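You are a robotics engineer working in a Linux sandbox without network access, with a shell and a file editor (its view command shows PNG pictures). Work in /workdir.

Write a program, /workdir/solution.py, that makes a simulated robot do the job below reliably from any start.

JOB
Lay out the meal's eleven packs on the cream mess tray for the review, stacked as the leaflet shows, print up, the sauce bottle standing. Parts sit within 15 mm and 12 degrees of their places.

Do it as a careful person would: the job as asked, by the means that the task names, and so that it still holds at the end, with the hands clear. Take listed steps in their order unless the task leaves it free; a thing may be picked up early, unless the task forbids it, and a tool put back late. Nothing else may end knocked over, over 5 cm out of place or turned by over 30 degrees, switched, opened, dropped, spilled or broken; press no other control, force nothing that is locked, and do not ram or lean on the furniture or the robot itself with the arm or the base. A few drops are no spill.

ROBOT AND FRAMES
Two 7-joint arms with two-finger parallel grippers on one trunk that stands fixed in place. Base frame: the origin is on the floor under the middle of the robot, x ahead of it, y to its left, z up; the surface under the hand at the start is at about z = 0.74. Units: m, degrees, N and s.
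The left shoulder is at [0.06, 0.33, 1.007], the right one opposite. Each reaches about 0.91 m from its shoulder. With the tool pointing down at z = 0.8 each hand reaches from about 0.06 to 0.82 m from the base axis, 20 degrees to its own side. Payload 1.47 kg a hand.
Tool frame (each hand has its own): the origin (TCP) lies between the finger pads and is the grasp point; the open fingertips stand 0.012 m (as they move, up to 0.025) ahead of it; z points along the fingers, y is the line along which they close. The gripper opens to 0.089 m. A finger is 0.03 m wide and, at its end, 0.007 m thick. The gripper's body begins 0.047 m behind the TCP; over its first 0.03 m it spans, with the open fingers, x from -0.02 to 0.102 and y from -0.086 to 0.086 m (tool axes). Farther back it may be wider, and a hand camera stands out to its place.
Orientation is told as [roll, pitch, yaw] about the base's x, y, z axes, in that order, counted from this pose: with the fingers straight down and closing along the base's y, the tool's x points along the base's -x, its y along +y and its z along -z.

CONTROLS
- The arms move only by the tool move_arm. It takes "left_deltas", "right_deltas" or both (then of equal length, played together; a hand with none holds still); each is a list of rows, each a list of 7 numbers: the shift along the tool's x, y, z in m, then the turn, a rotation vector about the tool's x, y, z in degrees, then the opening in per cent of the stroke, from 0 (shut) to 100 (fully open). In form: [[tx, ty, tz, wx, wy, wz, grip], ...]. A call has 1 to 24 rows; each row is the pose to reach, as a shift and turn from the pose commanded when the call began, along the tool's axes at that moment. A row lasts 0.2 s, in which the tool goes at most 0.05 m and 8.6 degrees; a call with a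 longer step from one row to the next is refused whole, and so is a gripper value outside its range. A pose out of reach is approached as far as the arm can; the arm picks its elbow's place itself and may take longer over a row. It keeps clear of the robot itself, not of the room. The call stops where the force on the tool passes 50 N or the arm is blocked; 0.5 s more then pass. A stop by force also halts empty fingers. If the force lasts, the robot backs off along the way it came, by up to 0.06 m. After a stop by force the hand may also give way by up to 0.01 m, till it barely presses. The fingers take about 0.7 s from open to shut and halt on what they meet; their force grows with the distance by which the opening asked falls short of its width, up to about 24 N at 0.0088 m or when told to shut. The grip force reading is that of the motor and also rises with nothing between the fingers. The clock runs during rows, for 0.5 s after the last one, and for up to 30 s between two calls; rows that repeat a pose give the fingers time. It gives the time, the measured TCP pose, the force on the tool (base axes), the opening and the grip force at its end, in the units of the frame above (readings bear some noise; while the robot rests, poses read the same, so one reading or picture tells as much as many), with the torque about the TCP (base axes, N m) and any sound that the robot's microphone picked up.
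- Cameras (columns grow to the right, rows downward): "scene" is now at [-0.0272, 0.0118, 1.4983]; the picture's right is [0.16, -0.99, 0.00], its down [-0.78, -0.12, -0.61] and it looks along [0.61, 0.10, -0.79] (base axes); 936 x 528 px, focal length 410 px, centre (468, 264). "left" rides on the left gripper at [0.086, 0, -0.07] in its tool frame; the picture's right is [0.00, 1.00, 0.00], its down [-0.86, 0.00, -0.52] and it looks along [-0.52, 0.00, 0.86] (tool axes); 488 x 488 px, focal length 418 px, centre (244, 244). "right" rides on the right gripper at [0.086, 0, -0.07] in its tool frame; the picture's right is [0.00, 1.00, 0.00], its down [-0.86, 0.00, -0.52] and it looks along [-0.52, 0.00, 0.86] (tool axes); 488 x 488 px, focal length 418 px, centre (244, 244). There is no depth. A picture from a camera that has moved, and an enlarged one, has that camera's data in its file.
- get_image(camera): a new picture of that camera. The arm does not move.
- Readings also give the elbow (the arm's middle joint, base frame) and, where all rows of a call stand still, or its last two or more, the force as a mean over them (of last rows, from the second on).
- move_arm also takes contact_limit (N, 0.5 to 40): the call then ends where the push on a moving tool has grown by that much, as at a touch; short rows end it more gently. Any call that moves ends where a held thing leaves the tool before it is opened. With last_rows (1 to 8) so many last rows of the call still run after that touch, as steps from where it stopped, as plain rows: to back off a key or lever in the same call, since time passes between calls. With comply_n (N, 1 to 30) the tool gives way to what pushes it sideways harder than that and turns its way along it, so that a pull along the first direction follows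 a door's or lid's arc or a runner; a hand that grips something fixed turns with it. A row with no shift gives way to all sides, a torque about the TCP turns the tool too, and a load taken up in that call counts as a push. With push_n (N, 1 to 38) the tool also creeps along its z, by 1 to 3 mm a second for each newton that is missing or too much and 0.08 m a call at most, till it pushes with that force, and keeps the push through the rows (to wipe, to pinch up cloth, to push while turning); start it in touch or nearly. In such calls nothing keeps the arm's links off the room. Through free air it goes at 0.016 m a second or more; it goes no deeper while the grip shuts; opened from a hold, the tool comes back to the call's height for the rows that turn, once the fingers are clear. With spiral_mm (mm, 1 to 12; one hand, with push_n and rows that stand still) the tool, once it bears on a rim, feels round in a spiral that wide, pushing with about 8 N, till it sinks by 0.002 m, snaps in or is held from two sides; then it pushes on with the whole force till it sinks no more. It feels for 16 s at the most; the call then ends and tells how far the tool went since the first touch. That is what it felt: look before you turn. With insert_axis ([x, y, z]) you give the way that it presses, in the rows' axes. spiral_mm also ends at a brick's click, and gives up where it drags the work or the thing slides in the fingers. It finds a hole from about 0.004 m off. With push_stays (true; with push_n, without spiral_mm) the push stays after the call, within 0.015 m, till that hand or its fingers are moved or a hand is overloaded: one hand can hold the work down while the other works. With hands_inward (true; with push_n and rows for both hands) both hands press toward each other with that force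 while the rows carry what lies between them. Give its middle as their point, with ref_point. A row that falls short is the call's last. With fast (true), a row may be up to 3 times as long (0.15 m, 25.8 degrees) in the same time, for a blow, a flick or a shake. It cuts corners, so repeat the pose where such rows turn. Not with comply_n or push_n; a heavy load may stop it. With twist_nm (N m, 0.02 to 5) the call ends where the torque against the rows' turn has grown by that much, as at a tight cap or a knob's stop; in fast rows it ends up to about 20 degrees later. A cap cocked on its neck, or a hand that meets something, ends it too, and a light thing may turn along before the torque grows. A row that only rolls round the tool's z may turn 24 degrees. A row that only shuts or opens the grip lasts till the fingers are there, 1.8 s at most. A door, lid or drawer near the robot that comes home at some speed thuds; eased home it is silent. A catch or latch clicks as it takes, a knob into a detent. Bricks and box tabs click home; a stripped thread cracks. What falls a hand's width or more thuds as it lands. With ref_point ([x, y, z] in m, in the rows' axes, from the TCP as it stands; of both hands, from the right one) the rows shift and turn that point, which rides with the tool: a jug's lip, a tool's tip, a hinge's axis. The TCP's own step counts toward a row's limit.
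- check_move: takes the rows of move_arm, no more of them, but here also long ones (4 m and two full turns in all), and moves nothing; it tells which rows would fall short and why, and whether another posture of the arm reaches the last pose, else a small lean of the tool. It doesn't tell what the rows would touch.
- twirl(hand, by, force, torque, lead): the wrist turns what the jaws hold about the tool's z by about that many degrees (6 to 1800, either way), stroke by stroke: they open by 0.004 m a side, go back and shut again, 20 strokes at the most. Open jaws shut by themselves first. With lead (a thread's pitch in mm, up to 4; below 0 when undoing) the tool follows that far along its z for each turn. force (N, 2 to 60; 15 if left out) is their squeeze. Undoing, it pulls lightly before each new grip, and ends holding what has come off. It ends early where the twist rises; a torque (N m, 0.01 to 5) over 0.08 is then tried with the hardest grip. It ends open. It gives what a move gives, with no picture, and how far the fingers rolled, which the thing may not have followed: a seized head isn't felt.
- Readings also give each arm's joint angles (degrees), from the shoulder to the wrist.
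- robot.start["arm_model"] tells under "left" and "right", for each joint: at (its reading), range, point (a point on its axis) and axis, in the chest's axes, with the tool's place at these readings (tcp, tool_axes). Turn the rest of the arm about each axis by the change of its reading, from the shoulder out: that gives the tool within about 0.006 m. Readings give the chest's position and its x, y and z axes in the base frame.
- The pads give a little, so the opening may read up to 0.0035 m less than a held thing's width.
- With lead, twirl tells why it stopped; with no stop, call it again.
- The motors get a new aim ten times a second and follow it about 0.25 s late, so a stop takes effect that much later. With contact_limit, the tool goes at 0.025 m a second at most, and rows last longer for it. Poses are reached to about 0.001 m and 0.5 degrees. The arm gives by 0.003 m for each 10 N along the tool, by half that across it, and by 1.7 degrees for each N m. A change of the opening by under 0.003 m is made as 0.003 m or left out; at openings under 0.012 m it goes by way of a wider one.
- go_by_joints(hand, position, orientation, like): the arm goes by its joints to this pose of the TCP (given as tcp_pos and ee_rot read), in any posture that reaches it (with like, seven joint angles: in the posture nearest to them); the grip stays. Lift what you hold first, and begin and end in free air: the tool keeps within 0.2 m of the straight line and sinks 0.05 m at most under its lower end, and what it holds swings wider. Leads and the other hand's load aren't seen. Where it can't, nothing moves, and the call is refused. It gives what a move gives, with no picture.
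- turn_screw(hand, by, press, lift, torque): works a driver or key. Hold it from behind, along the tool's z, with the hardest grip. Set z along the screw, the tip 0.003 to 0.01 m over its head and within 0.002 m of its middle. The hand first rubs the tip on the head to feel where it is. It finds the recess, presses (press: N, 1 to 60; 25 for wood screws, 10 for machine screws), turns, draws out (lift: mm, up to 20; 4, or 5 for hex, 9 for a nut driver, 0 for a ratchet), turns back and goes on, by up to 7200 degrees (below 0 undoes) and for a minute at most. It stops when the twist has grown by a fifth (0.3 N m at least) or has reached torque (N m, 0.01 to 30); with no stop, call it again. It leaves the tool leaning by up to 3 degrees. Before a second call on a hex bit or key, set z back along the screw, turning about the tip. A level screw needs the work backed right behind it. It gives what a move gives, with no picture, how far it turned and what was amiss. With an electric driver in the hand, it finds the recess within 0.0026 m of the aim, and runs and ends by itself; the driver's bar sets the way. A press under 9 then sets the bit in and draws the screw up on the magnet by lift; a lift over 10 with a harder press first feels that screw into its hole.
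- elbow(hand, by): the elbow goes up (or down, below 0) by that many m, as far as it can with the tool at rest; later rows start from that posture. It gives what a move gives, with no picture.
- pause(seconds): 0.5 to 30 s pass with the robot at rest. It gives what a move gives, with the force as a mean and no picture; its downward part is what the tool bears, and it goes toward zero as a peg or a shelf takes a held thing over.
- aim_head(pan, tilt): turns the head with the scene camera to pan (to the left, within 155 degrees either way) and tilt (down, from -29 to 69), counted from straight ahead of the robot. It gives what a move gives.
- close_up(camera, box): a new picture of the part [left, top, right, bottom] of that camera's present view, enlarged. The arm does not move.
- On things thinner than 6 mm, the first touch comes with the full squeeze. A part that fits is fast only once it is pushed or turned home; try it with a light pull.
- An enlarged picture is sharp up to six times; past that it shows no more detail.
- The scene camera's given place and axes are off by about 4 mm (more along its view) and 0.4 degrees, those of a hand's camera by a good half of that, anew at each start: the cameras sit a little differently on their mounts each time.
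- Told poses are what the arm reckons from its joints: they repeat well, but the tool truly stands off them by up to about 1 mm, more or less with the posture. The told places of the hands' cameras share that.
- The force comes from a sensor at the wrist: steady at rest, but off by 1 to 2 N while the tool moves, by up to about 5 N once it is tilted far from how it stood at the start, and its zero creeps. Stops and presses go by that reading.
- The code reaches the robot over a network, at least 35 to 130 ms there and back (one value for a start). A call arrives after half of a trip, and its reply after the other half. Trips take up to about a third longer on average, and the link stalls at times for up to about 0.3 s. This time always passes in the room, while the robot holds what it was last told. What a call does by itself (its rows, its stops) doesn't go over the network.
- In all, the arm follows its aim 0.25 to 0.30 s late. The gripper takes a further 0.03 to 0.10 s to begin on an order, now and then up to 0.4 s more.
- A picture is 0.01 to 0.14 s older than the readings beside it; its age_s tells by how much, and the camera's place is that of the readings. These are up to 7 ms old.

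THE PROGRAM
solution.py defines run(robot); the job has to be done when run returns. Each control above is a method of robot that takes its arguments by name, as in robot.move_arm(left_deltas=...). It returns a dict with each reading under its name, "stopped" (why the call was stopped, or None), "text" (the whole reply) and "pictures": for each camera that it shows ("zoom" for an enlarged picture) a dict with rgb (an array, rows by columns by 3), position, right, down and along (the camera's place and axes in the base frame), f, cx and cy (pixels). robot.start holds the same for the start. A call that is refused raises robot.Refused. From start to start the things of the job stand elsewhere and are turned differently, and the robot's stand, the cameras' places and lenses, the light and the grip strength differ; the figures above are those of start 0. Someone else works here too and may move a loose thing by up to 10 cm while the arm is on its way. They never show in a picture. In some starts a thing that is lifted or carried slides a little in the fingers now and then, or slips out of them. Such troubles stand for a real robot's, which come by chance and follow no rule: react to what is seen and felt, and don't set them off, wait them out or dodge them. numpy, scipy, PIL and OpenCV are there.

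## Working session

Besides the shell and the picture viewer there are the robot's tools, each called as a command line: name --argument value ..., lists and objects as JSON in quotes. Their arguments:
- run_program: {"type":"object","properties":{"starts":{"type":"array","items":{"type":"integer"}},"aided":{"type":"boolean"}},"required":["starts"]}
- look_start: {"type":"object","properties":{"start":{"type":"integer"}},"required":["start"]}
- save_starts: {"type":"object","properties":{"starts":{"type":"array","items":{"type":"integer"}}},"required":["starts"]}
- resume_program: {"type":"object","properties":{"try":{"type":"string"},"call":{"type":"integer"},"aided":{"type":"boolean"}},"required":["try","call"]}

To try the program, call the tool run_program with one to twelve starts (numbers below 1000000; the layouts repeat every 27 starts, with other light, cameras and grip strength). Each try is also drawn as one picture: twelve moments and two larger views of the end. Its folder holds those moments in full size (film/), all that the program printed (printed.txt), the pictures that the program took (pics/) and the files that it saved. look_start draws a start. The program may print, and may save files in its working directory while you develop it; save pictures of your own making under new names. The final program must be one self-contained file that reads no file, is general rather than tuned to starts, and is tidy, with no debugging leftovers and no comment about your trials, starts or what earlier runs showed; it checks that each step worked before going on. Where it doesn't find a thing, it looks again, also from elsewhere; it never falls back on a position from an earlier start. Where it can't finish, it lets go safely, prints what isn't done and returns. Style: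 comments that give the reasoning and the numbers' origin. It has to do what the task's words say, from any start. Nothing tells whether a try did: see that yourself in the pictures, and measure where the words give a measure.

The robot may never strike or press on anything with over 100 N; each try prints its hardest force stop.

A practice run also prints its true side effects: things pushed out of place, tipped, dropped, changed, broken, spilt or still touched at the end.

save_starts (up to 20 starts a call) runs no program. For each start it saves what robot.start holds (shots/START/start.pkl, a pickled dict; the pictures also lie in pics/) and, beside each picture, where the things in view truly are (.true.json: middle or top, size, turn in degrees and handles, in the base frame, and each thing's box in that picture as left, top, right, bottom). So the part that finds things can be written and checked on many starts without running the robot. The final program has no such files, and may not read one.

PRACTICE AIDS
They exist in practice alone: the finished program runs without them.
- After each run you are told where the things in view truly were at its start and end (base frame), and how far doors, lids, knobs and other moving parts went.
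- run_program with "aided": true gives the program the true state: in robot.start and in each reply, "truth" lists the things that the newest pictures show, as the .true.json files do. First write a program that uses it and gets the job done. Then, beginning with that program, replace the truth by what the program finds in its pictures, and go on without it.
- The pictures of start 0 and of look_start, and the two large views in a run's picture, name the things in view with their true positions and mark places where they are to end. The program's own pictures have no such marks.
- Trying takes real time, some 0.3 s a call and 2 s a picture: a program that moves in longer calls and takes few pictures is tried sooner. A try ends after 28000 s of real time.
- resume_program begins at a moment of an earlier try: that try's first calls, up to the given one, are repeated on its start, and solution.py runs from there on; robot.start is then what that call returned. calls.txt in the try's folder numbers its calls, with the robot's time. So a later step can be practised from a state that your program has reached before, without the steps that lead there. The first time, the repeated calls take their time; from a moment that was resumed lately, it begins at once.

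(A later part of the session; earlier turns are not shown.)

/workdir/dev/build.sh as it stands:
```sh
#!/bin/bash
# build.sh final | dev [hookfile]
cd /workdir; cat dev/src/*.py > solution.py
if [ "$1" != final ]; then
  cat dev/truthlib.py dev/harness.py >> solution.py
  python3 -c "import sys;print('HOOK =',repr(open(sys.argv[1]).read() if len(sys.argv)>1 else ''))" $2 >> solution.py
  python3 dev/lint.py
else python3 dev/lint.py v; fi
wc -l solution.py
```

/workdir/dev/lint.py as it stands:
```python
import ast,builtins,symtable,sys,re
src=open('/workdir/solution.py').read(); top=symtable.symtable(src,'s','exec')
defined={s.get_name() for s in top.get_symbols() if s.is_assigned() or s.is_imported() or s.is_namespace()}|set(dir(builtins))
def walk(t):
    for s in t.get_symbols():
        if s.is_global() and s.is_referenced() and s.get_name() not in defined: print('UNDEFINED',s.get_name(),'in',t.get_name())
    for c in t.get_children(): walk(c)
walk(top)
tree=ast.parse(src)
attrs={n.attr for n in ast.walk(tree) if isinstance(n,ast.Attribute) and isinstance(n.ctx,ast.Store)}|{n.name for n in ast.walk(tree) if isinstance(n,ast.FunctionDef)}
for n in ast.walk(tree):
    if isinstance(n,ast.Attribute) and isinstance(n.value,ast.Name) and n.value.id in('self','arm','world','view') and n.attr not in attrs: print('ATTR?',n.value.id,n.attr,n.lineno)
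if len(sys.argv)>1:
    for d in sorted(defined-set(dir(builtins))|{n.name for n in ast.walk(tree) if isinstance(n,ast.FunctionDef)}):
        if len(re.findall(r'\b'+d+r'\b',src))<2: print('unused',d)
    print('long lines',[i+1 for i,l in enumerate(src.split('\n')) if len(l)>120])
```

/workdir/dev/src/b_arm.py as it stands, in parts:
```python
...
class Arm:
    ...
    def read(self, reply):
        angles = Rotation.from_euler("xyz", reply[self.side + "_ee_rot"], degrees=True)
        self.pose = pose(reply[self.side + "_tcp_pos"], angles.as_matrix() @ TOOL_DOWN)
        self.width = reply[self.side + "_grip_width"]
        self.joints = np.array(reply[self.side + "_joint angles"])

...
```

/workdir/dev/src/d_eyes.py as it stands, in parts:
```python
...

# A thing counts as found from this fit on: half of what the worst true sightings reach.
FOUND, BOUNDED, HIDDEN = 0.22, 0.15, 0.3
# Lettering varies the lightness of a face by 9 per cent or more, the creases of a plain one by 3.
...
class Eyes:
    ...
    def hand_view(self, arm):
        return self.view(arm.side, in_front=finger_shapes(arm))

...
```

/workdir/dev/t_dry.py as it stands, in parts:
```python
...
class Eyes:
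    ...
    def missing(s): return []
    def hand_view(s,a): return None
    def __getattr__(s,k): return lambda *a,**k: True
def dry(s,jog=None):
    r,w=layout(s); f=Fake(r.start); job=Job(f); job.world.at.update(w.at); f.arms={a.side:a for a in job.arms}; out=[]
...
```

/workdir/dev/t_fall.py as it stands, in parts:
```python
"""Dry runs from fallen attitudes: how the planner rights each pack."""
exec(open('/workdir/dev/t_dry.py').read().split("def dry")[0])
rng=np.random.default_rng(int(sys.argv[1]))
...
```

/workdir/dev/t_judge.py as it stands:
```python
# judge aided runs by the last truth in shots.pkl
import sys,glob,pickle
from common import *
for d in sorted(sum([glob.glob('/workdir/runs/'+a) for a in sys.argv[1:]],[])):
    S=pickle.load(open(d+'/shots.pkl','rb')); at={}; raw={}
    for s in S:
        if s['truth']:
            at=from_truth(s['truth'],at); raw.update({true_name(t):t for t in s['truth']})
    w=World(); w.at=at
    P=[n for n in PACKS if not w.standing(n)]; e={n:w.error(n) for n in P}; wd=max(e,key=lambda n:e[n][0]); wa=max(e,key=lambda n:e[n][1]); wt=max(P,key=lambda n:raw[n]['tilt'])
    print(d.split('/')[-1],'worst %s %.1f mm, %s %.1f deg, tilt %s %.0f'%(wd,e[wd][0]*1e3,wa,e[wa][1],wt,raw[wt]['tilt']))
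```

```bash
cd /workdir/dev
python3 - <<'EOF'
def sub(f, a, b):
    p=f; s=open(p).read(); assert s.count(a)==1,(f,a,s.count(a)); open(p,'w').write(s.replace(a,b))
s=open('src/c_world.py').read().rstrip('\n')+'\n\n\n'; open('src/c_world.py','w').write(s)
sub('src/d_eyes.py','''# A thing counts as found from this fit on: half of what the worst true sightings reach.
''','''# Limits on a sighting. A wrong guess fits with about 0. Print, sheen and shade can bring the right
# one down from 1 to a half, and FOUND lies midway. With less than HIDDEN in view, nothing can be told.
''')
sub('t_dry.py','''    def hand_view(s,a): return None
''','''    def hand_view(s,a): return None
    def is_gone(s,*a): return False
''')
EOF
head -c 200 src/d_eyes.py | cat -A | head -3; ./build.sh final; cd /workdir/dev; export OMP_NUM_THREADS=1; (python3 t_dry.py 0 1 2 3 4 5 6 7 8 9 10 11 12 13 > /tmp/dry_a.txt 2>&1 &) ; python3 t_dry.py 14 15 16 17 18 19 20 21 22 23 24 25 26 > /tmp/dry_b.txt 2>&1; sleep 20; cat /tmp/dry_a.txt /tmp/dry_b.txt | grep -v "All eleven"; grep -c "All eleven" /tmp/dry_a.txt /tmp/dry_b.txt
```

```text
$
$
# ---------------------------------------------------------------------------------------------$
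long lines []
1498 solution.py
0 cr:l0.0 sa:l0.0 st:r2.0 he:r2.0 ca:l0.1 ra:r0.0 su:r0.0 ma:l4.0 mi:l0.3 ja:l0.8 bo:l0.4 195 12 12s
1 cr:l0.1 sa:l0.1 st:r0.0 he:r0.0 ca:r0.0 ra:r0.0 su:r0.0 ma:l1.0 mi:l0.3 ja:l0.8 bo:l0.7 197 9 12s
2 cr:l0.2 sa:l0.1 st:r0.1 he:r0.2 ca:r0.1 ra:r0.0 su:r0.1 ma:l0.6 mi:l0.3 ja:l2.1 bo:l3.9 200 22 12s
3 cr:l0.1 sa:l0.1 st:r0.8 he:r0.8 ca:r0.0 ra:r1.4 su:r0.5 ma:l0.6 mi:l0.3 ja:l0.8 bo:l2.5 198 9 12s
4 cr:l0.0 sa:l0.1 st:r0.2 he:r0.2 ca:r0.2 ra:r0.2 su:r0.2 ma:l0.9 mi:l0.3 ja:l0.9 bo:l0.4 204 8 12s
5 cr:l0.2 sa:l0.3 st:r0.1 he:r0.1 ca:r0.1 ra:r0.1 su:r0.1 ma:l7.3 ma:l0.9 mi:l0.3 ja:l1.1 bo:l2.1 222 9 11s
6 cr:l0.0 sa:l0.0 st:r2.1 he:r2.1 ca:l1.9 ra:r0.3 su:r0.0 ma:l2.6 mi:l5.0 mi:l0.3 ja:l1.0 bo:l0.4 216 12 18s
7 cr:l0.2 sa:l0.1 st:r0.1 he:r0.1 ca:l0.0 ra:r0.2 su:r0.1 ma:l2.4 mi:l1.3 ja:l0.8 bo:l0.4 203 9 9s
8 cr:l0.1 sa:l0.5 st:r0.3 he:r0.9 ca:r0.1 ra:r0.1 su:r0.1 ma:l0.6 mi:l8.5 mi:r0.3 ja:l0.8 bo:l0.7 223 8 11s
9 cr:l0.0 sa:l0.3 st:r3.3 he:r2.2 ca:r1.0 ra:r0.0 su:r0.0 ma:l0.6 mi:r0.3 ja:l0.9 bo:l0.4 199 12 16s
10 cr:l0.0 sa:l0.0 st:r0.0 he:r0.0 ca:r0.4 ra:r0.0 su:r0.0 ma:l0.8 mi:l0.3 ja:l0.9 bo:l7.0 199 15 7s
11 cr:l0.1 sa:l0.1 st:r0.1 he:r0.1 ca:r0.1 ra:r0.2 su:r0.1 ma:l0.7 mi:l0.3 ja:l0.8 bo:l2.4 197 11 7s
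12 cr:l0.1 sa:l0.2 st:r0.1 he:r0.1 ca:r0.1 ra:r1.0 su:r0.1 ma:l0.6 mi:l4.8 ja:l0.8 bo:l0.4 197 10 8s
14 cr:l0.1 sa:l0.1 st:r0.1 he:r0.1 ca:r0.1 ra:r0.9 su:r0.1 ma:l1.5 mi:l0.8 ja:l6.3 ja:r0.8 bo:l2.4 219 8 11s
15 cr:l0.2 sa:l0.1 st:r0.9 he:r0.9 ca:r0.1 ra:r1.2 su:r0.6 ma:l2.6 mi:l0.3 ja:l0.8 bo:l0.7 203 13 14s
16 cr:l0.1 sa:l0.1 st:r0.2 he:r0.2 ca:r0.3 ra:r0.3 su:r0.3 ma:l0.6 mi:l0.6 ja:l0.9 bo:l0.4 204 11 13s
17 cr:l0.0 sa:l0.0 st:r2.4 he:r2.0 ca:r0.4 ra:r0.8 su:r0.2 ma:l0.6 mi:l3.2 ja:l1.1 bo:l3.9 201 12 14s
18 cr:l0.8 sa:l1.1 st:r0.0 he:r0.0 ca:r0.0 ra:r0.0 su:r0.0 ma:l3.4 mi:l0.6 ja:l0.8 bo:l0.4 203 11 12s
19 cr:l1.0 sa:l0.9 st:r0.3 he:r0.4 ca:r0.1 ra:r1.0 su:r0.2 ma:l4.1 mi:r0.3 ja:l2.0 bo:r1.4 209 11 10s
20 cr:l0.1 sa:l0.1 st:r0.1 he:r0.1 ca:r0.1 ra:r1.3 su:r0.1 ma:l0.7 mi:l0.3 ja:l0.9 bo:l2.7 194 13 9s
21 cr:l0.0 sa:l0.5 st:r1.0 he:r1.0 ca:r0.3 ra:r0.0 su:r0.0 ma:l2.6 mi:l0.3 ja:r1.1 bo:l0.7 195 14 10s
22 cr:l0.1 sa:l0.0 st:r0.3 he:r0.2 ca:l0.0 ra:r0.2 su:r0.2 ma:l0.6 mi:l0.3 ja:l0.8 bo:l0.4 194 12 9s
23 cr:l0.0 sa:l0.0 st:r0.0 he:r0.0 ca:r0.8 ra:r0.1 su:r0.0 ma:l0.9 mi:l0.3 ja:l2.0 bo:l0.7 195 15 9s
24 cr:l0.2 sa:l0.2 st:r0.1 he:r0.1 ca:r0.1 ra:r0.2 su:r0.1 ma:l0.6 mi:l0.3 ja:l4.6 bo:l1.4 203 15 8s
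25 cr:l0.0 sa:l1.0 st:r1.0 he:r1.0 ca:r1.0 ra:r0.0 su:r0.0 ma:l0.6 mi:l3.1 ja:l1.1 bo:l0.7 193 17 9s
26 cr:l0.0 sa:l0.0 st:r1.0 he:r0.5 ca:r0.0 ra:r0.8 su:r0.0 ma:l0.9 mi:l0.3 ja:l0.9 bo:l0.4 188 13 7s
/tmp/dry_a.txt:13
/tmp/dry_b.txt:13
```

```bash
cd /workdir/dev; python3 - <<'EOF'
s=open('src/d_eyes.py').read().lstrip('\n'); open('src/d_eyes.py','w').write(s)
EOF
sleep 15; tail -2 /tmp/dry_a.txt; ./build.sh dev
```

```text
All eleven packs are seen in their places.
13 cr:l0.0 sa:l0.0 st:r1.2 he:r1.2 ca:r0.4 ra:r0.0 su:r0.0 ma:l0.6 mi:l0.3 ja:l1.1 bo:l1.7 197 15 10s
1608 solution.py
```

run_program --starts '[135,136,137,138,139,140,141,142,143,144,145,146]' --aided true

```text
start 135: the program ran to its end; ended at 422 s after 255 calls; force stops 0; side effects: none; picture: runs/023_start135/film.png
truly, at the start (base frame, m): mess tray middle [0.588, 0.082, 0.749], turned -82.0 degrees; stew carton middle [0.513, -0.31, 0.809], turned -94.0 degrees; heater sleeve middle [0.516, -0.263, 0.806], turned -94.0 degrees; raisin pouch middle [0.578, -0.172, 0.802], turned -94.0 degrees; cake pouch middle [0.462, -0.167, 0.802], turned -94.0 degrees; sundries pack middle [0.518, -0.216, 0.798], turned -94.0 degrees; cracker pouch middle [0.691, 0.411, 0.791], turned -99.0 degrees; jam pouch middle [0.514, 0.552, 0.748], turned 133.0 degrees; mint roll middle [0.447, 0.334, 0.749], turned -17.0 degrees; orange drink sachet middle [0.684, 0.365, 0.787], turned -99.0 degrees; match box middle [0.851, 0.444, 0.748], turned -52.0 degrees; mini sauce bottle middle [0.652, 0.573, 0.772], turned -84.0 degrees; pouch rack middle [0.517, -0.24, 0.764], turned -93.0 degrees; pouch rack middle [0.688, 0.388, 0.764], turned -99.0 degrees
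truly, at the end (base frame, m): mess tray middle [0.588, 0.082, 0.749], turned -82.0 degrees; stew carton middle [0.602, -0.02, 0.753], turned 97.0 degrees; heater sleeve middle [0.603, -0.019, 0.768], turned 98.0 degrees; raisin pouch middle [0.647, -0.017, 0.779], turned -82.0 degrees; cake pouch middle [0.554, -0.031, 0.779], turned 98.0 degrees; sundries pack middle [0.6, -0.023, 0.792], turned -82.0 degrees; cracker pouch middle [0.586, 0.1, 0.751], turned -83.0 degrees; jam pouch middle [0.614, 0.107, 0.767], turned 98.0 degrees; mint roll middle [0.537, 0.095, 0.768], turned -83.0 degrees; orange drink sachet middle [0.526, 0.201, 0.747], turned -82.0 degrees; match box middle [0.526, 0.2, 0.759], turned -83.0 degrees; mini sauce bottle middle [0.633, 0.214, 0.775], turned -106.0 degrees
All eleven packs are seen in their places.
cra sac ste hea cak (-8 3/0) cak:sli rai (10 1/1) rai:sli sun (11 -1/0) sun:sli mat min jam bot

start 136: the program ran to its end; ended at 511 s after 287 calls; force stops 0; side effects: none; picture: runs/023_start136/film.png
truly, at the start (base frame, m): mess tray middle [0.486, -0.044, 0.749], turned 162.0 degrees; stew carton middle [0.644, -0.408, 0.809], turned -84.0 degrees; heater sleeve middle [0.639, -0.361, 0.806], turned -84.0 degrees; raisin pouch middle [0.686, -0.261, 0.802], turned -84.0 degrees; cake pouch middle [0.57, -0.274, 0.802], turned -84.0 degrees; sundries pack middle [0.634, -0.314, 0.798], turned -84.0 degrees; cracker pouch middle [0.637, 0.283, 0.791], turned -109.0 degrees; jam pouch middle [0.639, 0.42, 0.748], turned -85.0 degrees; mint roll middle [0.411, 0.219, 0.749], turned -25.0 degrees; orange drink sachet middle [0.621, 0.238, 0.787], turned -109.0 degrees; match box middle [0.778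, 0.466, 0.748], turned 52.0 degrees; mini sauce bottle middle [0.793, 0.253, 0.772], turned 106.0 degrees; pouch rack middle [0.629, 0.26, 0.764], turned -109.0 degrees; pouch rack middle [0.636, -0.338, 0.764], turned -83.0 degrees
truly, at the end (base frame, m): mess tray middle [0.486, -0.044, 0.749], turned 162.0 degrees; stew carton middle [0.39, -0.013, 0.753], turned -18.0 degrees; heater sleeve middle [0.388, -0.011, 0.768], turned -18.0 degrees; raisin pouch middle [0.368, -0.058, 0.779], turned -17.0 degrees; cake pouch middle [0.399, 0.031, 0.779], turned -17.0 degrees; sundries pack middle [0.385, -0.012, 0.792], turned -17.0 degrees; cracker pouch middle [0.513, -0.052, 0.751], turned -18.0 degrees; jam pouch middle [0.501, -0.075, 0.767], turned 162.0 degrees; mint roll middle [0.523, -0.004, 0.768], turned -18.0 degrees; orange drink sachet middle [0.619, -0.039, 0.747], turned -18.0 degrees; match box middle [0.621, -0.038, 0.759], turned -18.0 degrees; mini sauce bottle middle [0.586, -0.141, 0.775], turned 59.0 degrees
matches: stopped in row 1 (left hand): the held thing left the tool; the commanded pose is now the measured one
All eleven packs are seen in their places.
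mis-mat12/2 cra sac ste hea cak (-12 2/1) cak:sli rai (-11 -5/1) rai:sli sun (-10 0/1) sun:sli mat ! (1 -523/70) mat min jam bot

start 137: the program ran to its end; ended at 505 s after 287 calls; force stops 0; side effects: none; picture: runs/023_start137/film.png
truly, at the start (base frame, m): mess tray middle [0.474, -0.006, 0.749], turned -167.0 degrees; stew carton middle [0.567, -0.436, 0.809], turned -123.0 degrees; heater sleeve middle [0.593, -0.396, 0.806], turned -123.0 degrees; raisin pouch middle [0.692, -0.348, 0.802], turned -123.0 degrees; cake pouch middle [0.594, -0.286, 0.802], turned -123.0 degrees; sundries pack middle [0.618, -0.357, 0.798], turned -123.0 degrees; cracker pouch middle [0.624, 0.237, 0.791], turned -90.0 degrees; jam pouch middle [0.785, 0.27, 0.748], turned 152.0 degrees; mint roll middle [0.6, 0.333, 0.749], turned -69.0 degrees; orange drink sachet middle [0.624, 0.19, 0.787], turned -90.0 degrees; match box middle [0.389, 0.201, 0.748], turned 162.0 degrees; mini sauce bottle middle [0.908, 0.353, 0.772], turned 101.0 degrees; pouch rack middle [0.605, -0.376, 0.764], turned -123.0 degrees
truly, at the end (base frame, m): mess tray middle [0.474, -0.006, 0.749], turned -167.0 degrees; stew carton middle [0.375, -0.029, 0.753], turned 13.0 degrees; heater sleeve middle [0.372, -0.032, 0.768], turned 13.0 degrees; raisin pouch middle [0.379, -0.076, 0.779], turned 13.0 degrees; cake pouch middle [0.356, 0.016, 0.779], turned -168.0 degrees; sundries pack middle [0.369, -0.031, 0.792], turned 13.0 degrees; cracker pouch middle [0.5, -0.003, 0.751], turned 13.0 degrees; jam pouch middle [0.502, -0.024, 0.767], turned 13.0 degrees; mint roll middle [0.485, 0.046, 0.768], turned 13.0 degrees; orange drink sachet middle [0.584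, 0.062, 0.747], turned 13.0 degrees; match box middle [0.586, 0.066, 0.759], turned -167.0 degrees; mini sauce bottle middle [0.612, -0.038, 0.775], turned 52.0 degrees; pouch rack middle [0.605, -0.376, 0.764], turned -123.0 degrees
jam: the arm fell short
All eleven packs are seen in their places.
mis-big15/1 cra sac ste hea cak rai (-13 -2/1) rai:sli sun (-14 3/0) sun:sli mat min jam ! jam ! (-425 -195/43) jam (54 -255/1) jam bot

start 138: the program ran to its end; ended at 383 s after 231 calls; force stops 0; side effects: none; picture: runs/023_start138/film.png
truly, at the start (base frame, m): mess tray middle [0.46, -0.03, 0.749], turned 167.0 degrees; stew carton middle [0.736, -0.464, 0.809], turned -92.0 degrees; heater sleeve middle [0.737, -0.417, 0.806], turned -91.0 degrees; raisin pouch middle [0.796, -0.323, 0.802], turned -92.0 degrees; cake pouch middle [0.68, -0.322, 0.802], turned -92.0 degrees; sundries pack middle [0.737, -0.37, 0.798], turned -92.0 degrees; cracker pouch middle [0.647, 0.238, 0.791], turned -98.0 degrees; jam pouch middle [0.482, 0.369, 0.748], turned 44.0 degrees; mint roll middle [0.42, 0.259, 0.749], turned 13.0 degrees; orange drink sachet middle [0.64, 0.192, 0.787], turned -98.0 degrees; match box middle [0.671, 0.361, 0.748], turned -43.0 degrees; mini sauce bottle middle [0.873, 0.228, 0.772], turned -126.0 degrees; pouch rack middle [0.643, 0.215, 0.764], turned -98.0 degrees
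truly, at the end (base frame, m): mess tray middle [0.46, -0.03, 0.749], turned 167.0 degrees; stew carton middle [0.362, -0.006, 0.753], turned -13.0 degrees; heater sleeve middle [0.362, -0.007, 0.768], turned -13.0 degrees; raisin pouch middle [0.35, -0.051, 0.779], turned -13.0 degrees; cake pouch middle [0.373, 0.039, 0.779], turned -13.0 degrees; sundries pack middle [0.357, -0.006, 0.792], turned -13.0 degrees; cracker pouch middle [0.487, -0.039, 0.751], turned -13.0 degrees; jam pouch middle [0.478, -0.059, 0.767], turned -13.0 degrees; mint roll middle [0.494, 0.013, 0.768], turned -13.0 degrees; orange drink sachet middle [0.598, -0.019, 0.747], turned -13.0 degrees; match box middle [0.594, -0.014, 0.759], turned -14.0 degrees; mini sauce bottle middle [0.568, -0.118, 0.775], turned -139.0 degrees
All eleven packs are seen in their places.
cra sac ste hea cak rai sun mat min jam bot

start 139: the program ran to its end; ended at 416 s after 244 calls; force stops 0; side effects: none; picture: runs/023_start139/film.png
truly, at the start (base frame, m): mess tray middle [0.584, -0.016, 0.749], turned -27.0 degrees; stew carton middle [0.582, -0.409, 0.809], turned -98.0 degrees; heater sleeve middle [0.588, -0.362, 0.806], turned -98.0 degrees; raisin pouch middle [0.658, -0.277, 0.802], turned -98.0 degrees; cake pouch middle [0.543, -0.261, 0.802], turned -98.0 degrees; sundries pack middle [0.594, -0.315, 0.798], turned -98.0 degrees; cracker pouch middle [0.7, 0.28, 0.791], turned -88.0 degrees; jam pouch middle [0.49, 0.27, 0.748], turned 62.0 degrees; mint roll middle [0.6, 0.403, 0.749], turned -140.0 degrees; orange drink sachet middle [0.702, 0.233, 0.787], turned -88.0 degrees; match box middle [0.801, 0.354, 0.748], turned -170.0 degrees; mini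 sauce bottle middle [0.649, 0.336, 0.772], turned 23.0 degrees; pouch rack middle [0.591, -0.339, 0.764], turned -98.0 degrees
truly, at the end (base frame, m): mess tray middle [0.584, -0.016, 0.749], turned -27.0 degrees; stew carton middle [0.675, -0.064, 0.753], turned 153.0 degrees; heater sleeve middle [0.672, -0.063, 0.768], turned 153.0 degrees; raisin pouch middle [0.702, -0.026, 0.779], turned 153.0 degrees; cake pouch middle [0.659, -0.107, 0.779], turned 153.0 degrees; sundries pack middle [0.678, -0.064, 0.792], turned 153.0 degrees; cracker pouch middle [0.566, -0.01, 0.751], turned -27.0 degrees; jam pouch middle [0.578, 0.018, 0.767], turned -27.0 degrees; mint roll middle [0.543, -0.051, 0.768], turned 153.0 degrees; orange drink sachet middle [0.447, -0.002, 0.747], turned -27.0 degrees; match box middle [0.451, 0.0, 0.759], turned 153.0 degrees; mini sauce bottle middle [0.498, 0.096, 0.775], turned -4.0 degrees
All eleven packs are seen in their places.
cra sac ste hea cak rai sun (-10 -1/0) sun:sli mat min jam bot

start 140: the program ran to its end; ended at 534 s after 298 calls; force stops 0; side effects: none; picture: runs/023_start140/film.png
truly, at the start (base frame, m): mess tray middle [0.616, 0.008, 0.749], turned -176.0 degrees; stew carton middle [0.693, -0.393, 0.809], turned -75.0 degrees; heater sleeve middle [0.68, -0.348, 0.806], turned -75.0 degrees; raisin pouch middle [0.711, -0.242, 0.802], turned -75.0 degrees; cake pouch middle [0.599, -0.273, 0.802], turned -75.0 degrees; sundries pack middle [0.668, -0.303, 0.798], turned -75.0 degrees; cracker pouch middle [0.725, 0.266, 0.791], turned -88.0 degrees; jam pouch middle [0.748, 0.357, 0.748], turned -29.0 degrees; mint roll middle [0.557, 0.321, 0.749], turned 114.0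 degrees; orange drink sachet middle [0.727, 0.219, 0.787], turned -88.0 degrees; match box middle [0.893, 0.379, 0.748], turned -13.0 degrees; mini sauce bottle middle [0.857, 0.444, 0.772], turned -25.0 degrees
truly, at the end (base frame, m): mess tray middle [0.616, 0.008, 0.749], turned -176.0 degrees; stew carton middle [0.507, -0.004, 0.753], turned -175.0 degrees; heater sleeve middle [0.508, -0.001, 0.768], turned -175.0 degrees; raisin pouch middle [0.514, -0.046, 0.779], turned -176.0 degrees; cake pouch middle [0.507, 0.047, 0.779], turned -176.0 degrees; sundries pack middle [0.509, 0.0, 0.792], turned -177.0 degrees; cracker pouch middle [0.64, 0.011, 0.751], turned 5.0 degrees; jam pouch middle [0.641, -0.018, 0.767], turned -176.0 degrees; mint roll middle [0.636, 0.058, 0.768], turned -175.0 degrees; orange drink sachet middle [0.738, 0.062, 0.747], turned 4.0 degrees; match box middle [0.74, 0.063, 0.759], turned 4.0 degrees; mini sauce bottle middle [0.747, -0.044, 0.775], turned -80.0 degrees
jam: the fingers met something
All eleven packs are seen in their places.
cra sac ste hea cak (7 -1/1) cak:sli rai (12 2/1) rai:sli sun (8 0/1) sun:sli mat (337 -162/71) mat min jam ! (-190 -357/35) jam bot

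start 141: the program ran to its end; ended at 549 s after 293 calls; force stops 0; side effects: none; picture: runs/023_start141/film.png
truly, at the start (base frame, m): mess tray middle [0.665, 0.042, 0.749], turned -84.0 degrees; stew carton middle [0.602, -0.356, 0.809], turned -83.0 degrees; heater sleeve middle [0.596, -0.31, 0.806], turned -83.0 degrees; raisin pouch middle [0.641, -0.209, 0.802], turned -83.0 degrees; cake pouch middle [0.526, -0.225, 0.802], turned -83.0 degrees; sundries pack middle [0.59, -0.263, 0.798], turned -83.0 degrees; cracker pouch middle [0.714, 0.38, 0.791], turned -107.0 degrees; jam pouch middle [0.535, 0.44, 0.748], turned 49.0 degrees; mint roll middle [0.862, 0.337, 0.749], turned 44.0 degrees; orange drink sachet middle [0.7, 0.335, 0.787], turned -107.0 degrees; match box middle [0.849, 0.474, 0.748], turned 32.0 degrees; mini sauce bottle middle [0.671, 0.52, 0.772], turned 68.0 degrees; pouch rack middle [0.593, -0.286, 0.764], turned -82.0 degrees
truly, at the end (base frame, m): mess tray middle [0.665, 0.042, 0.749], turned -84.0 degrees; stew carton middle [0.621, -0.353, 0.809], turned 37.0 degrees; heater sleeve middle [0.596, -0.31, 0.806], turned -63.0 degrees; raisin pouch middle [0.641, -0.209, 0.802], turned -63.0 degrees; cake pouch middle [0.526, -0.225, 0.802], turned -63.0 degrees; sundries pack middle [0.59, -0.263, 0.798], turned -63.0 degrees; cracker pouch middle [0.661, 0.059, 0.751], turned -84.0 degrees; jam pouch middle [0.688, 0.064, 0.767], turned 96.0 degrees; mint roll middle [0.612, 0.058, 0.768], turned -84.0 degrees; orange drink sachet middle [0.602, 0.164, 0.747], turned -83.0 degrees; match box middle [0.605, 0.161, 0.759], turned -84.0 degrees; mini sauce bottle middle [0.71, 0.172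, 0.775], turned 36.0 degrees
stew: stopped in row 5 (right hand): the held thing left the tool; the commanded pose is now the measured one
stew: the grip missed
stew: the arm fell short
stew: the grip missed
stew: the grip missed
stew: the grip missed
stew: the grip missed
stew: the grip missed
Not done: stew, heater, cake, raisins, sundries.
cra sac ste ! (281 -86/90) id90~90/62 ste mis-ste67/3 ! mis-ste62/3 (285 -134/90) id90~90/72 ste:set ! (285 -81/90) id90~90/64 ste mis-ste63/1 ! mis-ste64/1 (284 -135/90) id90~90/38 ste mis-ste39/1 ! mis-ste38/1 (280 -89/90) id90~90/38 ste mis-ste38/1 ! mis-ste38/0 (281 -90/90) id90~90/38 ste mis-ste38/1 ! mis-ste39/0 (281 -91/90) id90~90/40 ste mis-ste39/5 ! ste mis-ste40/1 ! mis-ste40/1 (283 -97/90) id90~90/54 mat min (-26 -217/6) min jam bot

start 142: the program ran to its end; ended at 477 s after 269 calls; force stops 0; side effects: none; picture: runs/023_start142/film.png
truly, at the start (base frame, m): mess tray middle [0.462, 0.069, 0.749], turned -166.0 degrees; stew carton middle [0.466, -0.324, 0.809], turned -119.0 degrees; heater sleeve middle [0.488, -0.283, 0.806], turned -119.0 degrees; raisin pouch middle [0.584, -0.227, 0.802], turned -119.0 degrees; cake pouch middle [0.481, -0.173, 0.802], turned -119.0 degrees; sundries pack middle [0.51, -0.241, 0.798], turned -119.0 degrees; cracker pouch middle [0.648, 0.346, 0.791], turned -104.0 degrees; jam pouch middle [0.626, 0.44, 0.748], turned -92.0 degrees; mint roll middle [0.83, 0.319, 0.749], turned -164.0 degrees; orange drink sachet middle [0.636, 0.301, 0.787], turned -104.0 degrees; match box middle [0.792, 0.496, 0.748], turned -74.0 degrees; mini sauce bottle middle [0.716, 0.221, 0.772], turned -103.0 degrees; pouch rack middle [0.499, -0.262,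 0.764], turned -118.0 degrees; layout leaflet middle [0.816, -0.02, 0.873], turned -89.0 degrees
truly, at the end (base frame, m): mess tray middle [0.462, 0.069, 0.749], turned -166.0 degrees; stew carton middle [0.36, 0.04, 0.753], turned -166.0 degrees; heater sleeve middle [0.354, 0.041, 0.768], turned -166.0 degrees; raisin pouch middle [0.372, -0.001, 0.779], turned -167.0 degrees; cake pouch middle [0.348, 0.09, 0.779], turned -167.0 degrees; sundries pack middle [0.36, 0.046, 0.792], turned -166.0 degrees; cracker pouch middle [0.488, 0.079, 0.751], turned 14.0 degrees; jam pouch middle [0.489, 0.046, 0.767], turned -166.0 degrees; mint roll middle [0.471, 0.118, 0.768], turned -166.0 degrees; orange drink sachet middle [0.572, 0.144, 0.747], turned 14.0 degrees; match box middle [0.573, 0.14, 0.759], turned -166.0 degrees; mini sauce bottle middle [0.599, 0.036, 0.775], turned -59.0 degrees; pouch rack middle [0.499, -0.262, 0.764], turned -118.0 degrees
mints: it is no longer between the fingers
All eleven packs are seen in their places.
cra sac ste hea cak rai (-9 6/0) rai:sli sun (11 3/0) sun:sli mat min gone ! (-338 -32/4) min jam bot

start 143: the program ran to its end; ended at 544 s after 299 calls; force stops 0; side effects: none; picture: runs/023_start143/film.png
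truly, at the start (base frame, m): mess tray middle [0.607, -0.05, 0.749], turned -1.0 degrees; stew carton middle [0.612, -0.384, 0.809], turned -76.0 degrees; heater sleeve middle [0.6, -0.339, 0.806], turned -76.0 degrees; raisin pouch middle [0.634, -0.233, 0.802], turned -76.0 degrees; cake pouch middle [0.521, -0.262, 0.802], turned -76.0 degrees; sundries pack middle [0.589, -0.293, 0.798], turned -76.0 degrees; cracker pouch middle [0.702, 0.228, 0.791], turned -62.0 degrees; jam pouch middle [0.478, 0.228, 0.748], turned -102.0 degrees; mint roll middle [0.886, 0.148, 0.749], turned -132.0 degrees; orange drink sachet middle [0.725, 0.187, 0.787], turned -62.0 degrees; match box middle [0.663, 0.348, 0.748], turned 144.0 degrees; mini sauce bottle middle [0.775, 0.394, 0.772], turned -147.0 degrees; pouch rack middle [0.713, 0.208, 0.764], turned -62.0 degrees; pouch rack middle [0.595, -0.316, 0.764], turned -76.0 degrees
truly, at the end (base frame, m): mess tray middle [0.608, -0.05, 0.749], turned -1.0 degrees; stew carton middle [0.713, -0.05, 0.753], turned 179.0 degrees; heater sleeve middle [0.715, -0.051, 0.768], turned 179.0 degrees; raisin pouch middle [0.717, -0.004, 0.779], turned 179.0 degrees; cake pouch middle [0.716, -0.1, 0.779], turned 180.0 degrees; sundries pack middle [0.714, -0.051, 0.792], turned 179.0 degrees; cracker pouch middle [0.586, -0.052, 0.751], turned 0.0 degrees; jam pouch middle [0.581, -0.02, 0.767], turned 180.0 degrees; mint roll middle [0.585, -0.098, 0.768], turned -1.0 degrees; orange drink sachet middle [0.475, -0.095, 0.747], turned -1.0 degrees; match box middle [0.478, -0.095, 0.759], turned 179.0 degrees; mini sauce bottle middle [0.479, 0.015, 0.775], turned -178.0 degrees
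jam: stopped in row 3 (left hand): the held thing left the tool; the commanded pose is now the measured one
All eleven packs are seen in their places.
mis-sma15/1 mis-mat13/2 mis-bot16/0 cra sac ste (-8 3/1) ste:sli hea cak (-15 0/1) cak:sli rai (-12 -4/1) rai:sli sun (-10 -1/1) sun:sli mat min (-222 243/28) min ! min jam ! bot

start 144: the program ran to its end; ended at 468 s after 263 calls; force stops 0; side effects: none; picture: runs/023_start144/film.png
truly, at the start (base frame, m): mess tray middle [0.618, 0.035, 0.749], turned -90.0 degrees; stew carton middle [0.632, -0.37, 0.809], turned -63.0 degrees; heater sleeve middle [0.61, -0.328, 0.806], turned -63.0 degrees; raisin pouch middle [0.618, -0.218, 0.802], turned -63.0 degrees; cake pouch middle [0.515, -0.271, 0.802], turned -63.0 degrees; sundries pack middle [0.589, -0.286, 0.798], turned -63.0 degrees; cracker pouch middle [0.495, 0.347, 0.791], turned -85.0 degrees; jam pouch middle [0.614, 0.447, 0.748], turned 7.0 degrees; mint roll middle [0.41, 0.2, 0.749], turned 85.0 degrees; orange drink sachet middle [0.499, 0.3, 0.787], turned -85.0 degrees; match box middle [0.722, 0.429, 0.748], turned -40.0 degrees; mini sauce bottle middle [0.67, 0.315, 0.772], turned 94.0 degrees; pouch rack middle [0.599, -0.307, 0.764], turned -63.0 degrees; pouch rack middle [0.497, 0.323, 0.764], turned -85.0 degrees; layout leaflet middle [0.863, 0.124, 0.873], turned -89.0 degrees
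truly, at the end (base frame, m): mess tray middle [0.618, 0.034, 0.749], turned -90.0 degrees; stew carton middle [0.616, -0.073, 0.753], turned 92.0 degrees; heater sleeve middle [0.619, -0.075, 0.768], turned 91.0 degrees; raisin pouch middle [0.665, -0.073, 0.779], turned -90.0 degrees; cake pouch middle [0.568, -0.077, 0.779], turned 89.0 degrees; sundries pack middle [0.615, -0.073, 0.792], turned -90.0 degrees; cracker pouch middle [0.617, 0.057, 0.751], turned -90.0 degrees; jam pouch middle [0.65, 0.052, 0.767], turned -90.0 degrees; mint roll middle [0.57, 0.051, 0.768], turned 90.0 degrees; orange drink sachet middle [0.567, 0.164, 0.747], turned 90.0 degrees; match box middle [0.572, 0.159, 0.759], turned -89.0 degrees; mini sauce bottle middle [0.681, 0.156, 0.775], turned 94.0 degrees; pouch rack middle [0.497, 0.323, 0.764], turned -85.0 degrees
All eleven packs are seen in their places.
mis-sma13/1 mis-big13/0 mis-tra16/0 mis-mat17/2 mis-jam16/0 mis-bot14/0 cra (8 6/1) cra:sli sac ste hea cak (-6 6/1) sac:sli cak:sli rai sun (-10 -0/0) sun:sli mat min jam bot

start 145: the program ran to its end; ended at 465 s after 268 calls; force stops 0; side effects: none; picture: runs/023_start145/film.png
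truly, at the start (base frame, m): mess tray middle [0.531, 0.044, 0.749], turned 140.0 degrees; stew carton middle [0.679, -0.372, 0.809], turned -72.0 degrees; heater sleeve middle [0.664, -0.328, 0.806], turned -72.0 degrees; raisin pouch middle [0.689, -0.22, 0.802], turned -72.0 degrees; cake pouch middle [0.579, -0.257, 0.802], turned -72.0 degrees; sundries pack middle [0.649, -0.283, 0.798], turned -72.0 degrees; cracker pouch middle [0.663, 0.371, 0.791], turned -81.0 degrees; jam pouch middle [0.634, 0.496, 0.748], turned 33.0 degrees; mint roll middle [0.493, 0.432, 0.749], turned -126.0 degrees; orange drink sachet middle [0.67, 0.325, 0.787], turned -81.0 degrees; match box middle [0.489, 0.347, 0.748], turned -126.0 degrees; mini sauce bottle middle [0.93, 0.328, 0.772], turned -29.0 degrees; pouch rack middle [0.656, -0.305, 0.764], turned -72.0 degrees; pouch rack middle [0.667, 0.348, 0.764], turned -81.0 degrees
truly, at the end (base frame, m): mess tray middle [0.531, 0.044, 0.749], turned 140.0 degrees; stew carton middle [0.448, 0.108, 0.753], turned -40.0 degrees; heater sleeve middle [0.45, 0.112, 0.768], turned -40.0 degrees; raisin pouch middle [0.418, 0.076, 0.779], turned -40.0 degrees; cake pouch middle [0.473, 0.15, 0.779], turned 140.0 degrees; sundries pack middle [0.449, 0.112, 0.792], turned -40.0 degrees; cracker pouch middle [0.552, 0.031, 0.751], turned -40.0 degrees; jam pouch middle [0.531, 0.009, 0.767], turned 140.0 degrees; mint roll middle [0.581, 0.067, 0.768], turned 140.0 degrees; orange drink sachet middle [0.657, -0.001, 0.747], turned -40.0 degrees; match box middle [0.656, 0.001, 0.759], turned 140.0 degrees; mini sauce bottle middle [0.589, -0.084, 0.775], turned -8.0 degrees
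All eleven packs are seen in their places.
mis-sma16/0 mis-mat14/0 mis-min16/0 mis-jam17/2 mis-bot16/0 cra sac ste hea (-7 3/0) hea:sli cak rai (-8 -0/0) rai:sli sun (-10 3/0) sun:sli mat ! mat min jam bot

start 146: the program ran to its end; ended at 475 s after 276 calls; force stops 0; side effects: none; picture: runs/023_start146/film.png
truly, at the start (base frame, m): mess tray middle [0.515, -0.034, 0.749], turned -13.0 degrees; stew carton middle [0.477, -0.44, 0.809], turned -113.0 degrees; heater sleeve middle [0.495, -0.397, 0.806], turned -113.0 degrees; raisin pouch middle [0.584, -0.332, 0.802], turned -113.0 degrees; cake pouch middle [0.476, -0.288, 0.802], turned -113.0 degrees; sundries pack middle [0.512, -0.353, 0.798], turned -113.0 degrees; cracker pouch middle [0.623, 0.215, 0.791], turned -88.0 degrees; jam pouch middle [0.463, 0.3, 0.748], turned -102.0 degrees; mint roll middle [0.591, 0.3, 0.749], turned -119.0 degrees; orange drink sachet middle [0.624, 0.168, 0.787], turned -88.0 degrees; match box middle [0.742, 0.363, 0.748], turned 129.0 degrees; mini sauce bottle middle [0.857, 0.289, 0.772], turned -78.0 degrees; pouch rack middle [0.504, -0.375, 0.764], turned -112.0 degrees
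truly, at the end (base frame, m): mess tray middle [0.515, -0.034, 0.749], turned -13.0 degrees; stew carton middle [0.619, -0.062, 0.753], turned 167.0 degrees; heater sleeve middle [0.62, -0.056, 0.768], turned 168.0 degrees; raisin pouch middle [0.629, -0.011, 0.779], turned 168.0 degrees; cake pouch middle [0.608, -0.105, 0.779], turned 168.0 degrees; sundries pack middle [0.62, -0.057, 0.792], turned 168.0 degrees; cracker pouch middle [0.499, -0.033, 0.751], turned -13.0 degrees; jam pouch middle [0.498, -0.003, 0.767], turned 168.0 degrees; mint roll middle [0.481, -0.079, 0.768], turned 168.0 degrees; orange drink sachet middle [0.38, -0.053, 0.747], turned -12.0 degrees; match box middle [0.38, -0.052, 0.759], turned 167.0 degrees; mini sauce bottle middle [0.404, 0.052, 0.775], turned -91.0 degrees; pouch rack middle [0.504, -0.375, 0.764], turned -112.0 degrees
jam: it is no longer between the fingers
All eleven packs are seen in their places.
mis-big12/0 mis-bot13/0 cra sac ste hea (-7 -3/0) hea:sli cak rai (-5 -6/1) rai:sli sun (9 -3/0) sun:sli mat min jam gone ! (-172 260/88) jam bot
```

```bash
cd /workdir/dev; python3 t_judge.py '023_*'; grep -n "" ../runs/023_start141/log.txt | sed -n '38,100p' | cut -c1-220; ls ../runs/023_start141/pics | head -40
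```

```text
023_start135 worst cracker 4.3 mm, cracker 1.0 deg, tilt cracker 0
023_start136 worst cracker 5.8 mm, cake 1.0 deg, tilt cracker 0
023_start137 worst sachet 5.9 mm, cake 1.0 deg, tilt cracker 0
023_start138 worst sachet 7.1 mm, matches 1.0 deg, tilt cracker 0
023_start139 worst heater 6.3 mm, cracker 0.0 deg, tilt cracker 0
023_start140 worst stew 5.9 mm, sundries 1.0 deg, tilt cracker 0
023_start141 worst cracker 5.5 mm, sachet 1.0 deg, tilt cracker 0
023_start142 worst cracker 6.3 mm, cake 1.0 deg, tilt cracker 0
023_start143 worst sachet 6.0 mm, cracker 1.0 deg, tilt cracker 0
023_start144 worst jam 6.3 mm, stew 2.0 deg, tilt cracker 0
023_start145 worst cake 7.5 mm, bottle 0.0 deg, tilt cracker 0
023_start146 worst cracker 7.1 mm, sachet 1.0 deg, tilt cracker 0
38:45 t86.7   move l 17  -> [0.5976, 0.2154, 0.873] [44.7, -0.1, -173.5] F[0.8, 0.5, -1.3] w0.034 j [-2, 22, -1, 112, 56, 58, -32]  
39:46 t88.9   swing l -> [0.3199, 0.5598, 1.0402] [0.1, 0.0, -160.0] w0.034 j [-40, -26, -2, 130, -1, 76, -21] off 2 
40:47 t88.9 RESULT sachet(-2 0/1) true (-3 -4 0/1)
41:47 t88.9 lay stew right cost 2.1 grip 1.6 width 0.021
42:48 t95.3   move r 2  -> [0.32, -0.5594, 1.04] [-0.1, -0.1, 160.1] F[-0.4, 0.0, -0.4] w0.0432 j [-40, -26, -1, 130, 0, 76, -21]  
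43:49 t97.2   swing r -> [0.6391, -0.3521, 0.9251] [0.0, -0.2, -172.2] w0.0432 j [-3, 23, 0, 94, 0, 64, -10] off 0 
44:51 t100.7   move r 4 {'contact_limit': 4} -> [0.6349, -0.3509, 0.8796] [0.0, -0.1, -171.7] F[-0.3, 0.1, -0.3] w0.0432 j [-3, 25, 1, 98, 0, 57, -10]  
45:52 t102.2   move r 4 {'contact_limit': 3.0} -> [0.6354, -0.3509, 0.8657] [0.0, 0.0, -171.7] F[-0.2, -0.2, -0.1] w0.0432 j [-3, 26, 1, 99, 0, 55, -10]  
46:53 t103.7   move r 2  -> [0.6354, -0.3512, 0.8646] [0.0, 0.0, -171.8] F[0.0, 0.0, 0.0] w0.0208 j [-3, 26, 1, 99, 0, 55, -10]  
47:54 t105.8   move r 5  -> [0.6352, -0.3514, 0.9151] [0.0, 0.0, -171.8] F[-0.3, 0.0, 0.1] w0.0 j [-3, 23, 1, 96, 0, 62, -10] stopped in row 5 (right hand): the held thing left the tool; the commanded pose is now the mea
48:54 t105.8 SETBACK stopped in row 5 (right hand): the held thing left the tool; the commanded pose is now the measured one
49:55 t106.6   move r 4  -> [0.6343, -0.3513, 0.9261] [0.0, -0.1, -171.8] F[-0.6, 0.1, -0.1] w0.0 j [-3, 22, 1, 95, 0, 63, -10] stopped in row 1 (right hand): the held thing left the tool; the commanded pose is now the m
50:56 t109.3   swing r -> [0.3206, -0.5599, 1.04] [0.0, 0.0, 160.1] w0.0 j [-40, -26, -1, 130, -1, 76, -21] off 2 
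51:57 t109.3 RESULT stew(281 -86/90) true (283 -85 56/90)
52:58 t113.3   move r 2  -> [0.3197, -0.5601, 1.0403] [0.0, 0.0, 160.1] F[0.0, 0.3, -0.1] w0.0888 j [-40, -26, -1, 130, -1, 76, -21]  
53:59 t115.2   swing r -> [0.4781, -0.4971, 0.964] [5.5, 26.9, 170.2] w0.0888 j [-21, -19, -1, 148, -1, 24, -10] off 0 
54:60 t117.1   swing r -> [0.5143, -0.3495, 0.9534] [0.3, 55.0, 177.9] w0.0888 j [-2, -13, 0, 166, 0, -28, 0] off 0 
55:62 t119.4   swing r -> [0.4776, -0.4983, 0.9642] [5.3, 27.2, 170.0] w0.0888 j [-21, -19, -1, 148, 0, 24, -10] off 1 
56:63 t121.3   swing r -> [0.32, -0.5603, 1.0396] [0.0, -0.1, 159.8] w0.0888 j [-40, -26, -1, 130, -1, 76, -21] off 2 
57:63 t121.3 IDENT stew [ 0.573 -0.365  0.847] tilt 90 true 90 off 62
58:63 t121.3 lay stew right cost 2.1 grip 1.6 width 0.021
59:64 t125.9   move r 2  -> [0.3202, -0.56, 1.0397] [0.0, -0.1, 159.8] F[0.0, 0.1, 0.1] w0.0432 j [-40, -26, -1, 130, -1, 76, -21]  
60:65 t128.5   swing r -> [0.61, -0.3585, 0.9626] [0.0, 0.2, -168.3] w0.0429 j [-3, 16, 0, 98, 0, 66, -15] off 0 
61:66 t128.5 MISSEEN stew 67/3
62:67 t132.9   move r 4 {'contact_limit': 4} -> [0.6025, -0.3531, 0.9185] [0.0, 0.2, -169.5] F[-0.1, 0.1, -0.1] w0.0432 j [-2, 16, 0, 104, 0, 59, -13]  
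63:68 t134.4   move r 4 {'contact_limit': 3.0} -> [0.6028, -0.3531, 0.9032] [0.0, 0.1, -169.5] F[-0.2, 0.0, -0.4] w0.0429 j [-2, 17, 0, 106, 0, 57, -13]  
64:69 t135.9   move r 2  -> [0.6029, -0.3531, 0.9034] [0.0, 0.2, -169.5] F[0.1, -0.1, 0.1] w0.0 j [-2, 17, 0, 106, 0, 57, -13]  
65:70 t137.4   move r 2  -> [0.6029, -0.3532, 0.9034] [0.0, 0.2, -169.5] F[0.2, 0.2, -0.1] w0.0432 j [-2, 17, 0, 106, 0, 57, -13]  
66:70 t137.4 SETBACK the grip missed
67:71 t138.9   move r 4  -> [0.6029, -0.3532, 0.963] [0.0, 0.2, -169.5] F[0.1, 0.1, -0.3] w0.0432 j [-2, 14, 0, 100, 0, 66, -13]  
68:72 t141.4   swing r -> [0.3207, -0.5599, 1.0403] [-0.1, 0.2, 160.0] w0.0432 j [-40, -26, -1, 130, 0, 76, -21] off 1 
69:73 t141.4 MISSEEN stew 62/3
70:73 t141.4 RESULT stew(285 -134/90) true (283 -85 56/90)
71:74 t144.9   move r 2  -> [0.32, -0.56, 1.0402] [-0.1, 0.2, 160.0] F[-0.1, 0.0, 0.3] w0.0888 j [-40, -26, -1, 130, 0, 76, -21]  
72:75 t147.3   swing r -> [0.4995, -0.3584, 1.0108] [-0.2, 43.2, 176.0] w0.0888 j [-4, -30, 1, 158, 2, 9, -1] off 2 
73:77 t149.8   swing r -> [0.3195, -0.5606, 1.0399] [0.1, 0.3, 160.0] w0.0888 j [-40, -26, -1, 130, -1, 76, -21] off 2 
74:77 t149.8 INK 90 None
75:77 t149.8 INK 90 None
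76:77 t149.8 INK 90 None
77:77 t149.8 INK 90 None
78:77 t149.8 IDENT stew [ 0.624 -0.354  0.881] tilt 90 true 90 off 72
79:77 t149.8 set_down stew right cost 5.3 grip 5.2 width 0.043
80:78 t153.1   move r 2  -> [0.3197, -0.5601, 1.0396] [0.2, 0.2, 160.0] F[-0.3, 0.0, -0.3] w0.0541 j [-40, -26, -1, 130, -1, 76, -21]  
81:79 t155.0   swing r -> [0.4949, -0.5101, 1.0756] [-2.1, -7.2, 157.2] w0.0541 j [-25, 5, 1, 92, 2, 90, -1] off 2 
82:80 t156.6   swing r -> [0.6263, -0.3683, 1.0363] [0.0, -14.9, 155.6] w0.0541 j [-6, 35, 0, 55, 5, 104, 19] off 0 
83:81 t158.5   move r 6  -> [0.664, -0.3652, 0.8846] [-1.1, -14.3, 156.4] F[-0.2, 6.7, 12.7] w0.0571 j [-6, 43, 0, 67, 5, 84, 17]  
84:81 t158.5 SETBACK the arm fell short
85:82 t160.1   move r 4  -> [0.6721, -0.3758, 0.9345] [-0.1, -14.9, 155.6] F[0.0, 0.1, 0.0] w0.0541 j [-6, 47, 0, 52, 5, 95, 18]  
86:83 t162.1   move r 5  -> [0.6372, -0.3728, 1.0551] [-0.2, -14.9, 155.6] F[-0.4, -0.2, 0.2] w0.0541 j [-6, 42, 0, 40, 5, 112, 19]  
87:84 t163.8   swing r -> [0.508, -0.5171, 1.0949] [-2.7, -6.8, 157.4] w0.0541 j [-19, 8, -5, 85, 3, 94, -2] off 5 
88:85 t165.7   swing r -> [0.3198, -0.5595, 1.0401] [0.0, -0.2, 160.1] w0.0541 j [-40, -26, -1, 130, -1, 76, -21] off 2 
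89:86 t165.7 RESULT stew(285 -81/90) true (283 -85 56/90)
90:87 t168.7   move r 2  -> [0.3198, -0.5595, 1.0404] [0.0, -0.2, 160.2] F[0.1, 0.2, -0.1] w0.0888 j [-40, -26, -1, 130, -1, 76, -21]  
91:88 t170.6   swing r -> [0.48, -0.4992, 0.9642] [5.4, 27.0, 170.1] w0.0888 j [-22, -19, 0, 147, 0, 24, -11] off 0 
92:89 t172.5   swing r -> [0.519, -0.3531, 0.9544] [0.5, 55.0, 177.6] w0.0888 j [-3, -12, 1, 165, 0, -28, 0] off 1 
93:91 t174.7   swing r -> [0.4787, -0.502, 0.9643] [5.6, 27.1, 170.0] w0.0888 j [-22, -19, -1, 148, 0, 24, -11] off 1 
94:92 t176.6   swing r -> [0.3194, -0.5602, 1.0399] [-0.2, 0.3, 160.0] w0.0888 j [-40, -26, -2, 130, 0, 76, -21] off 2 
95:92 t176.6 IDENT stew [ 0.57  -0.361  0.847] tilt 90 true 90 off 64
96:92 t176.6 lay stew right cost 2.2 grip 1.7 width 0.021
97:93 t182.4   move r 2  -> [0.3198, -0.56, 1.0398] [-0.1, 0.1, 160.1] F[-0.4, -0.1, -0.2] w0.0429 j [-40, -26, -2, 130, 0, 76, -21]  
98:94 t186.8   swing r -> [0.5886, -0.3581, 0.9782] [0.0, 24.9, 9.9] w0.0429 j [27, 43, -47, 64, 19, 107, 154] off 2 
99:95 t187.7   move r 1  -> [0.5889, -0.3584, 0.9591] [0.1, 24.8, 10.0] F[-0.3, -0.3, 0.1] w0.0429 j [27, 43, -47, 68, 20, 104, 154]  
100:96 t187.7 MISSEEN stew 63/1
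000_left.json
000_left.png
000_right.json
000_right.png
000_scene.json
000_scene.png
005_scene.json
005_scene.png
006_zoom.json
006_zoom.png
009_left.json
009_left.png
013_right.json
013_right.png
019_left.json
019_left.png
030_zoom.json
030_zoom.png
038_zoom.json
038_zoom.png
042_left.json
042_left.png
052_zoom.json
052_zoom.png
060_zoom.json
060_zoom.png
064_right.json
064_right.png
073_zoom.json
073_zoom.png
078_right.json
078_right.png
085_right.json
085_right.png
094_zoom.json
094_zoom.png
097_right.json
097_right.png
109_zoom.json
109_zoom.png
```

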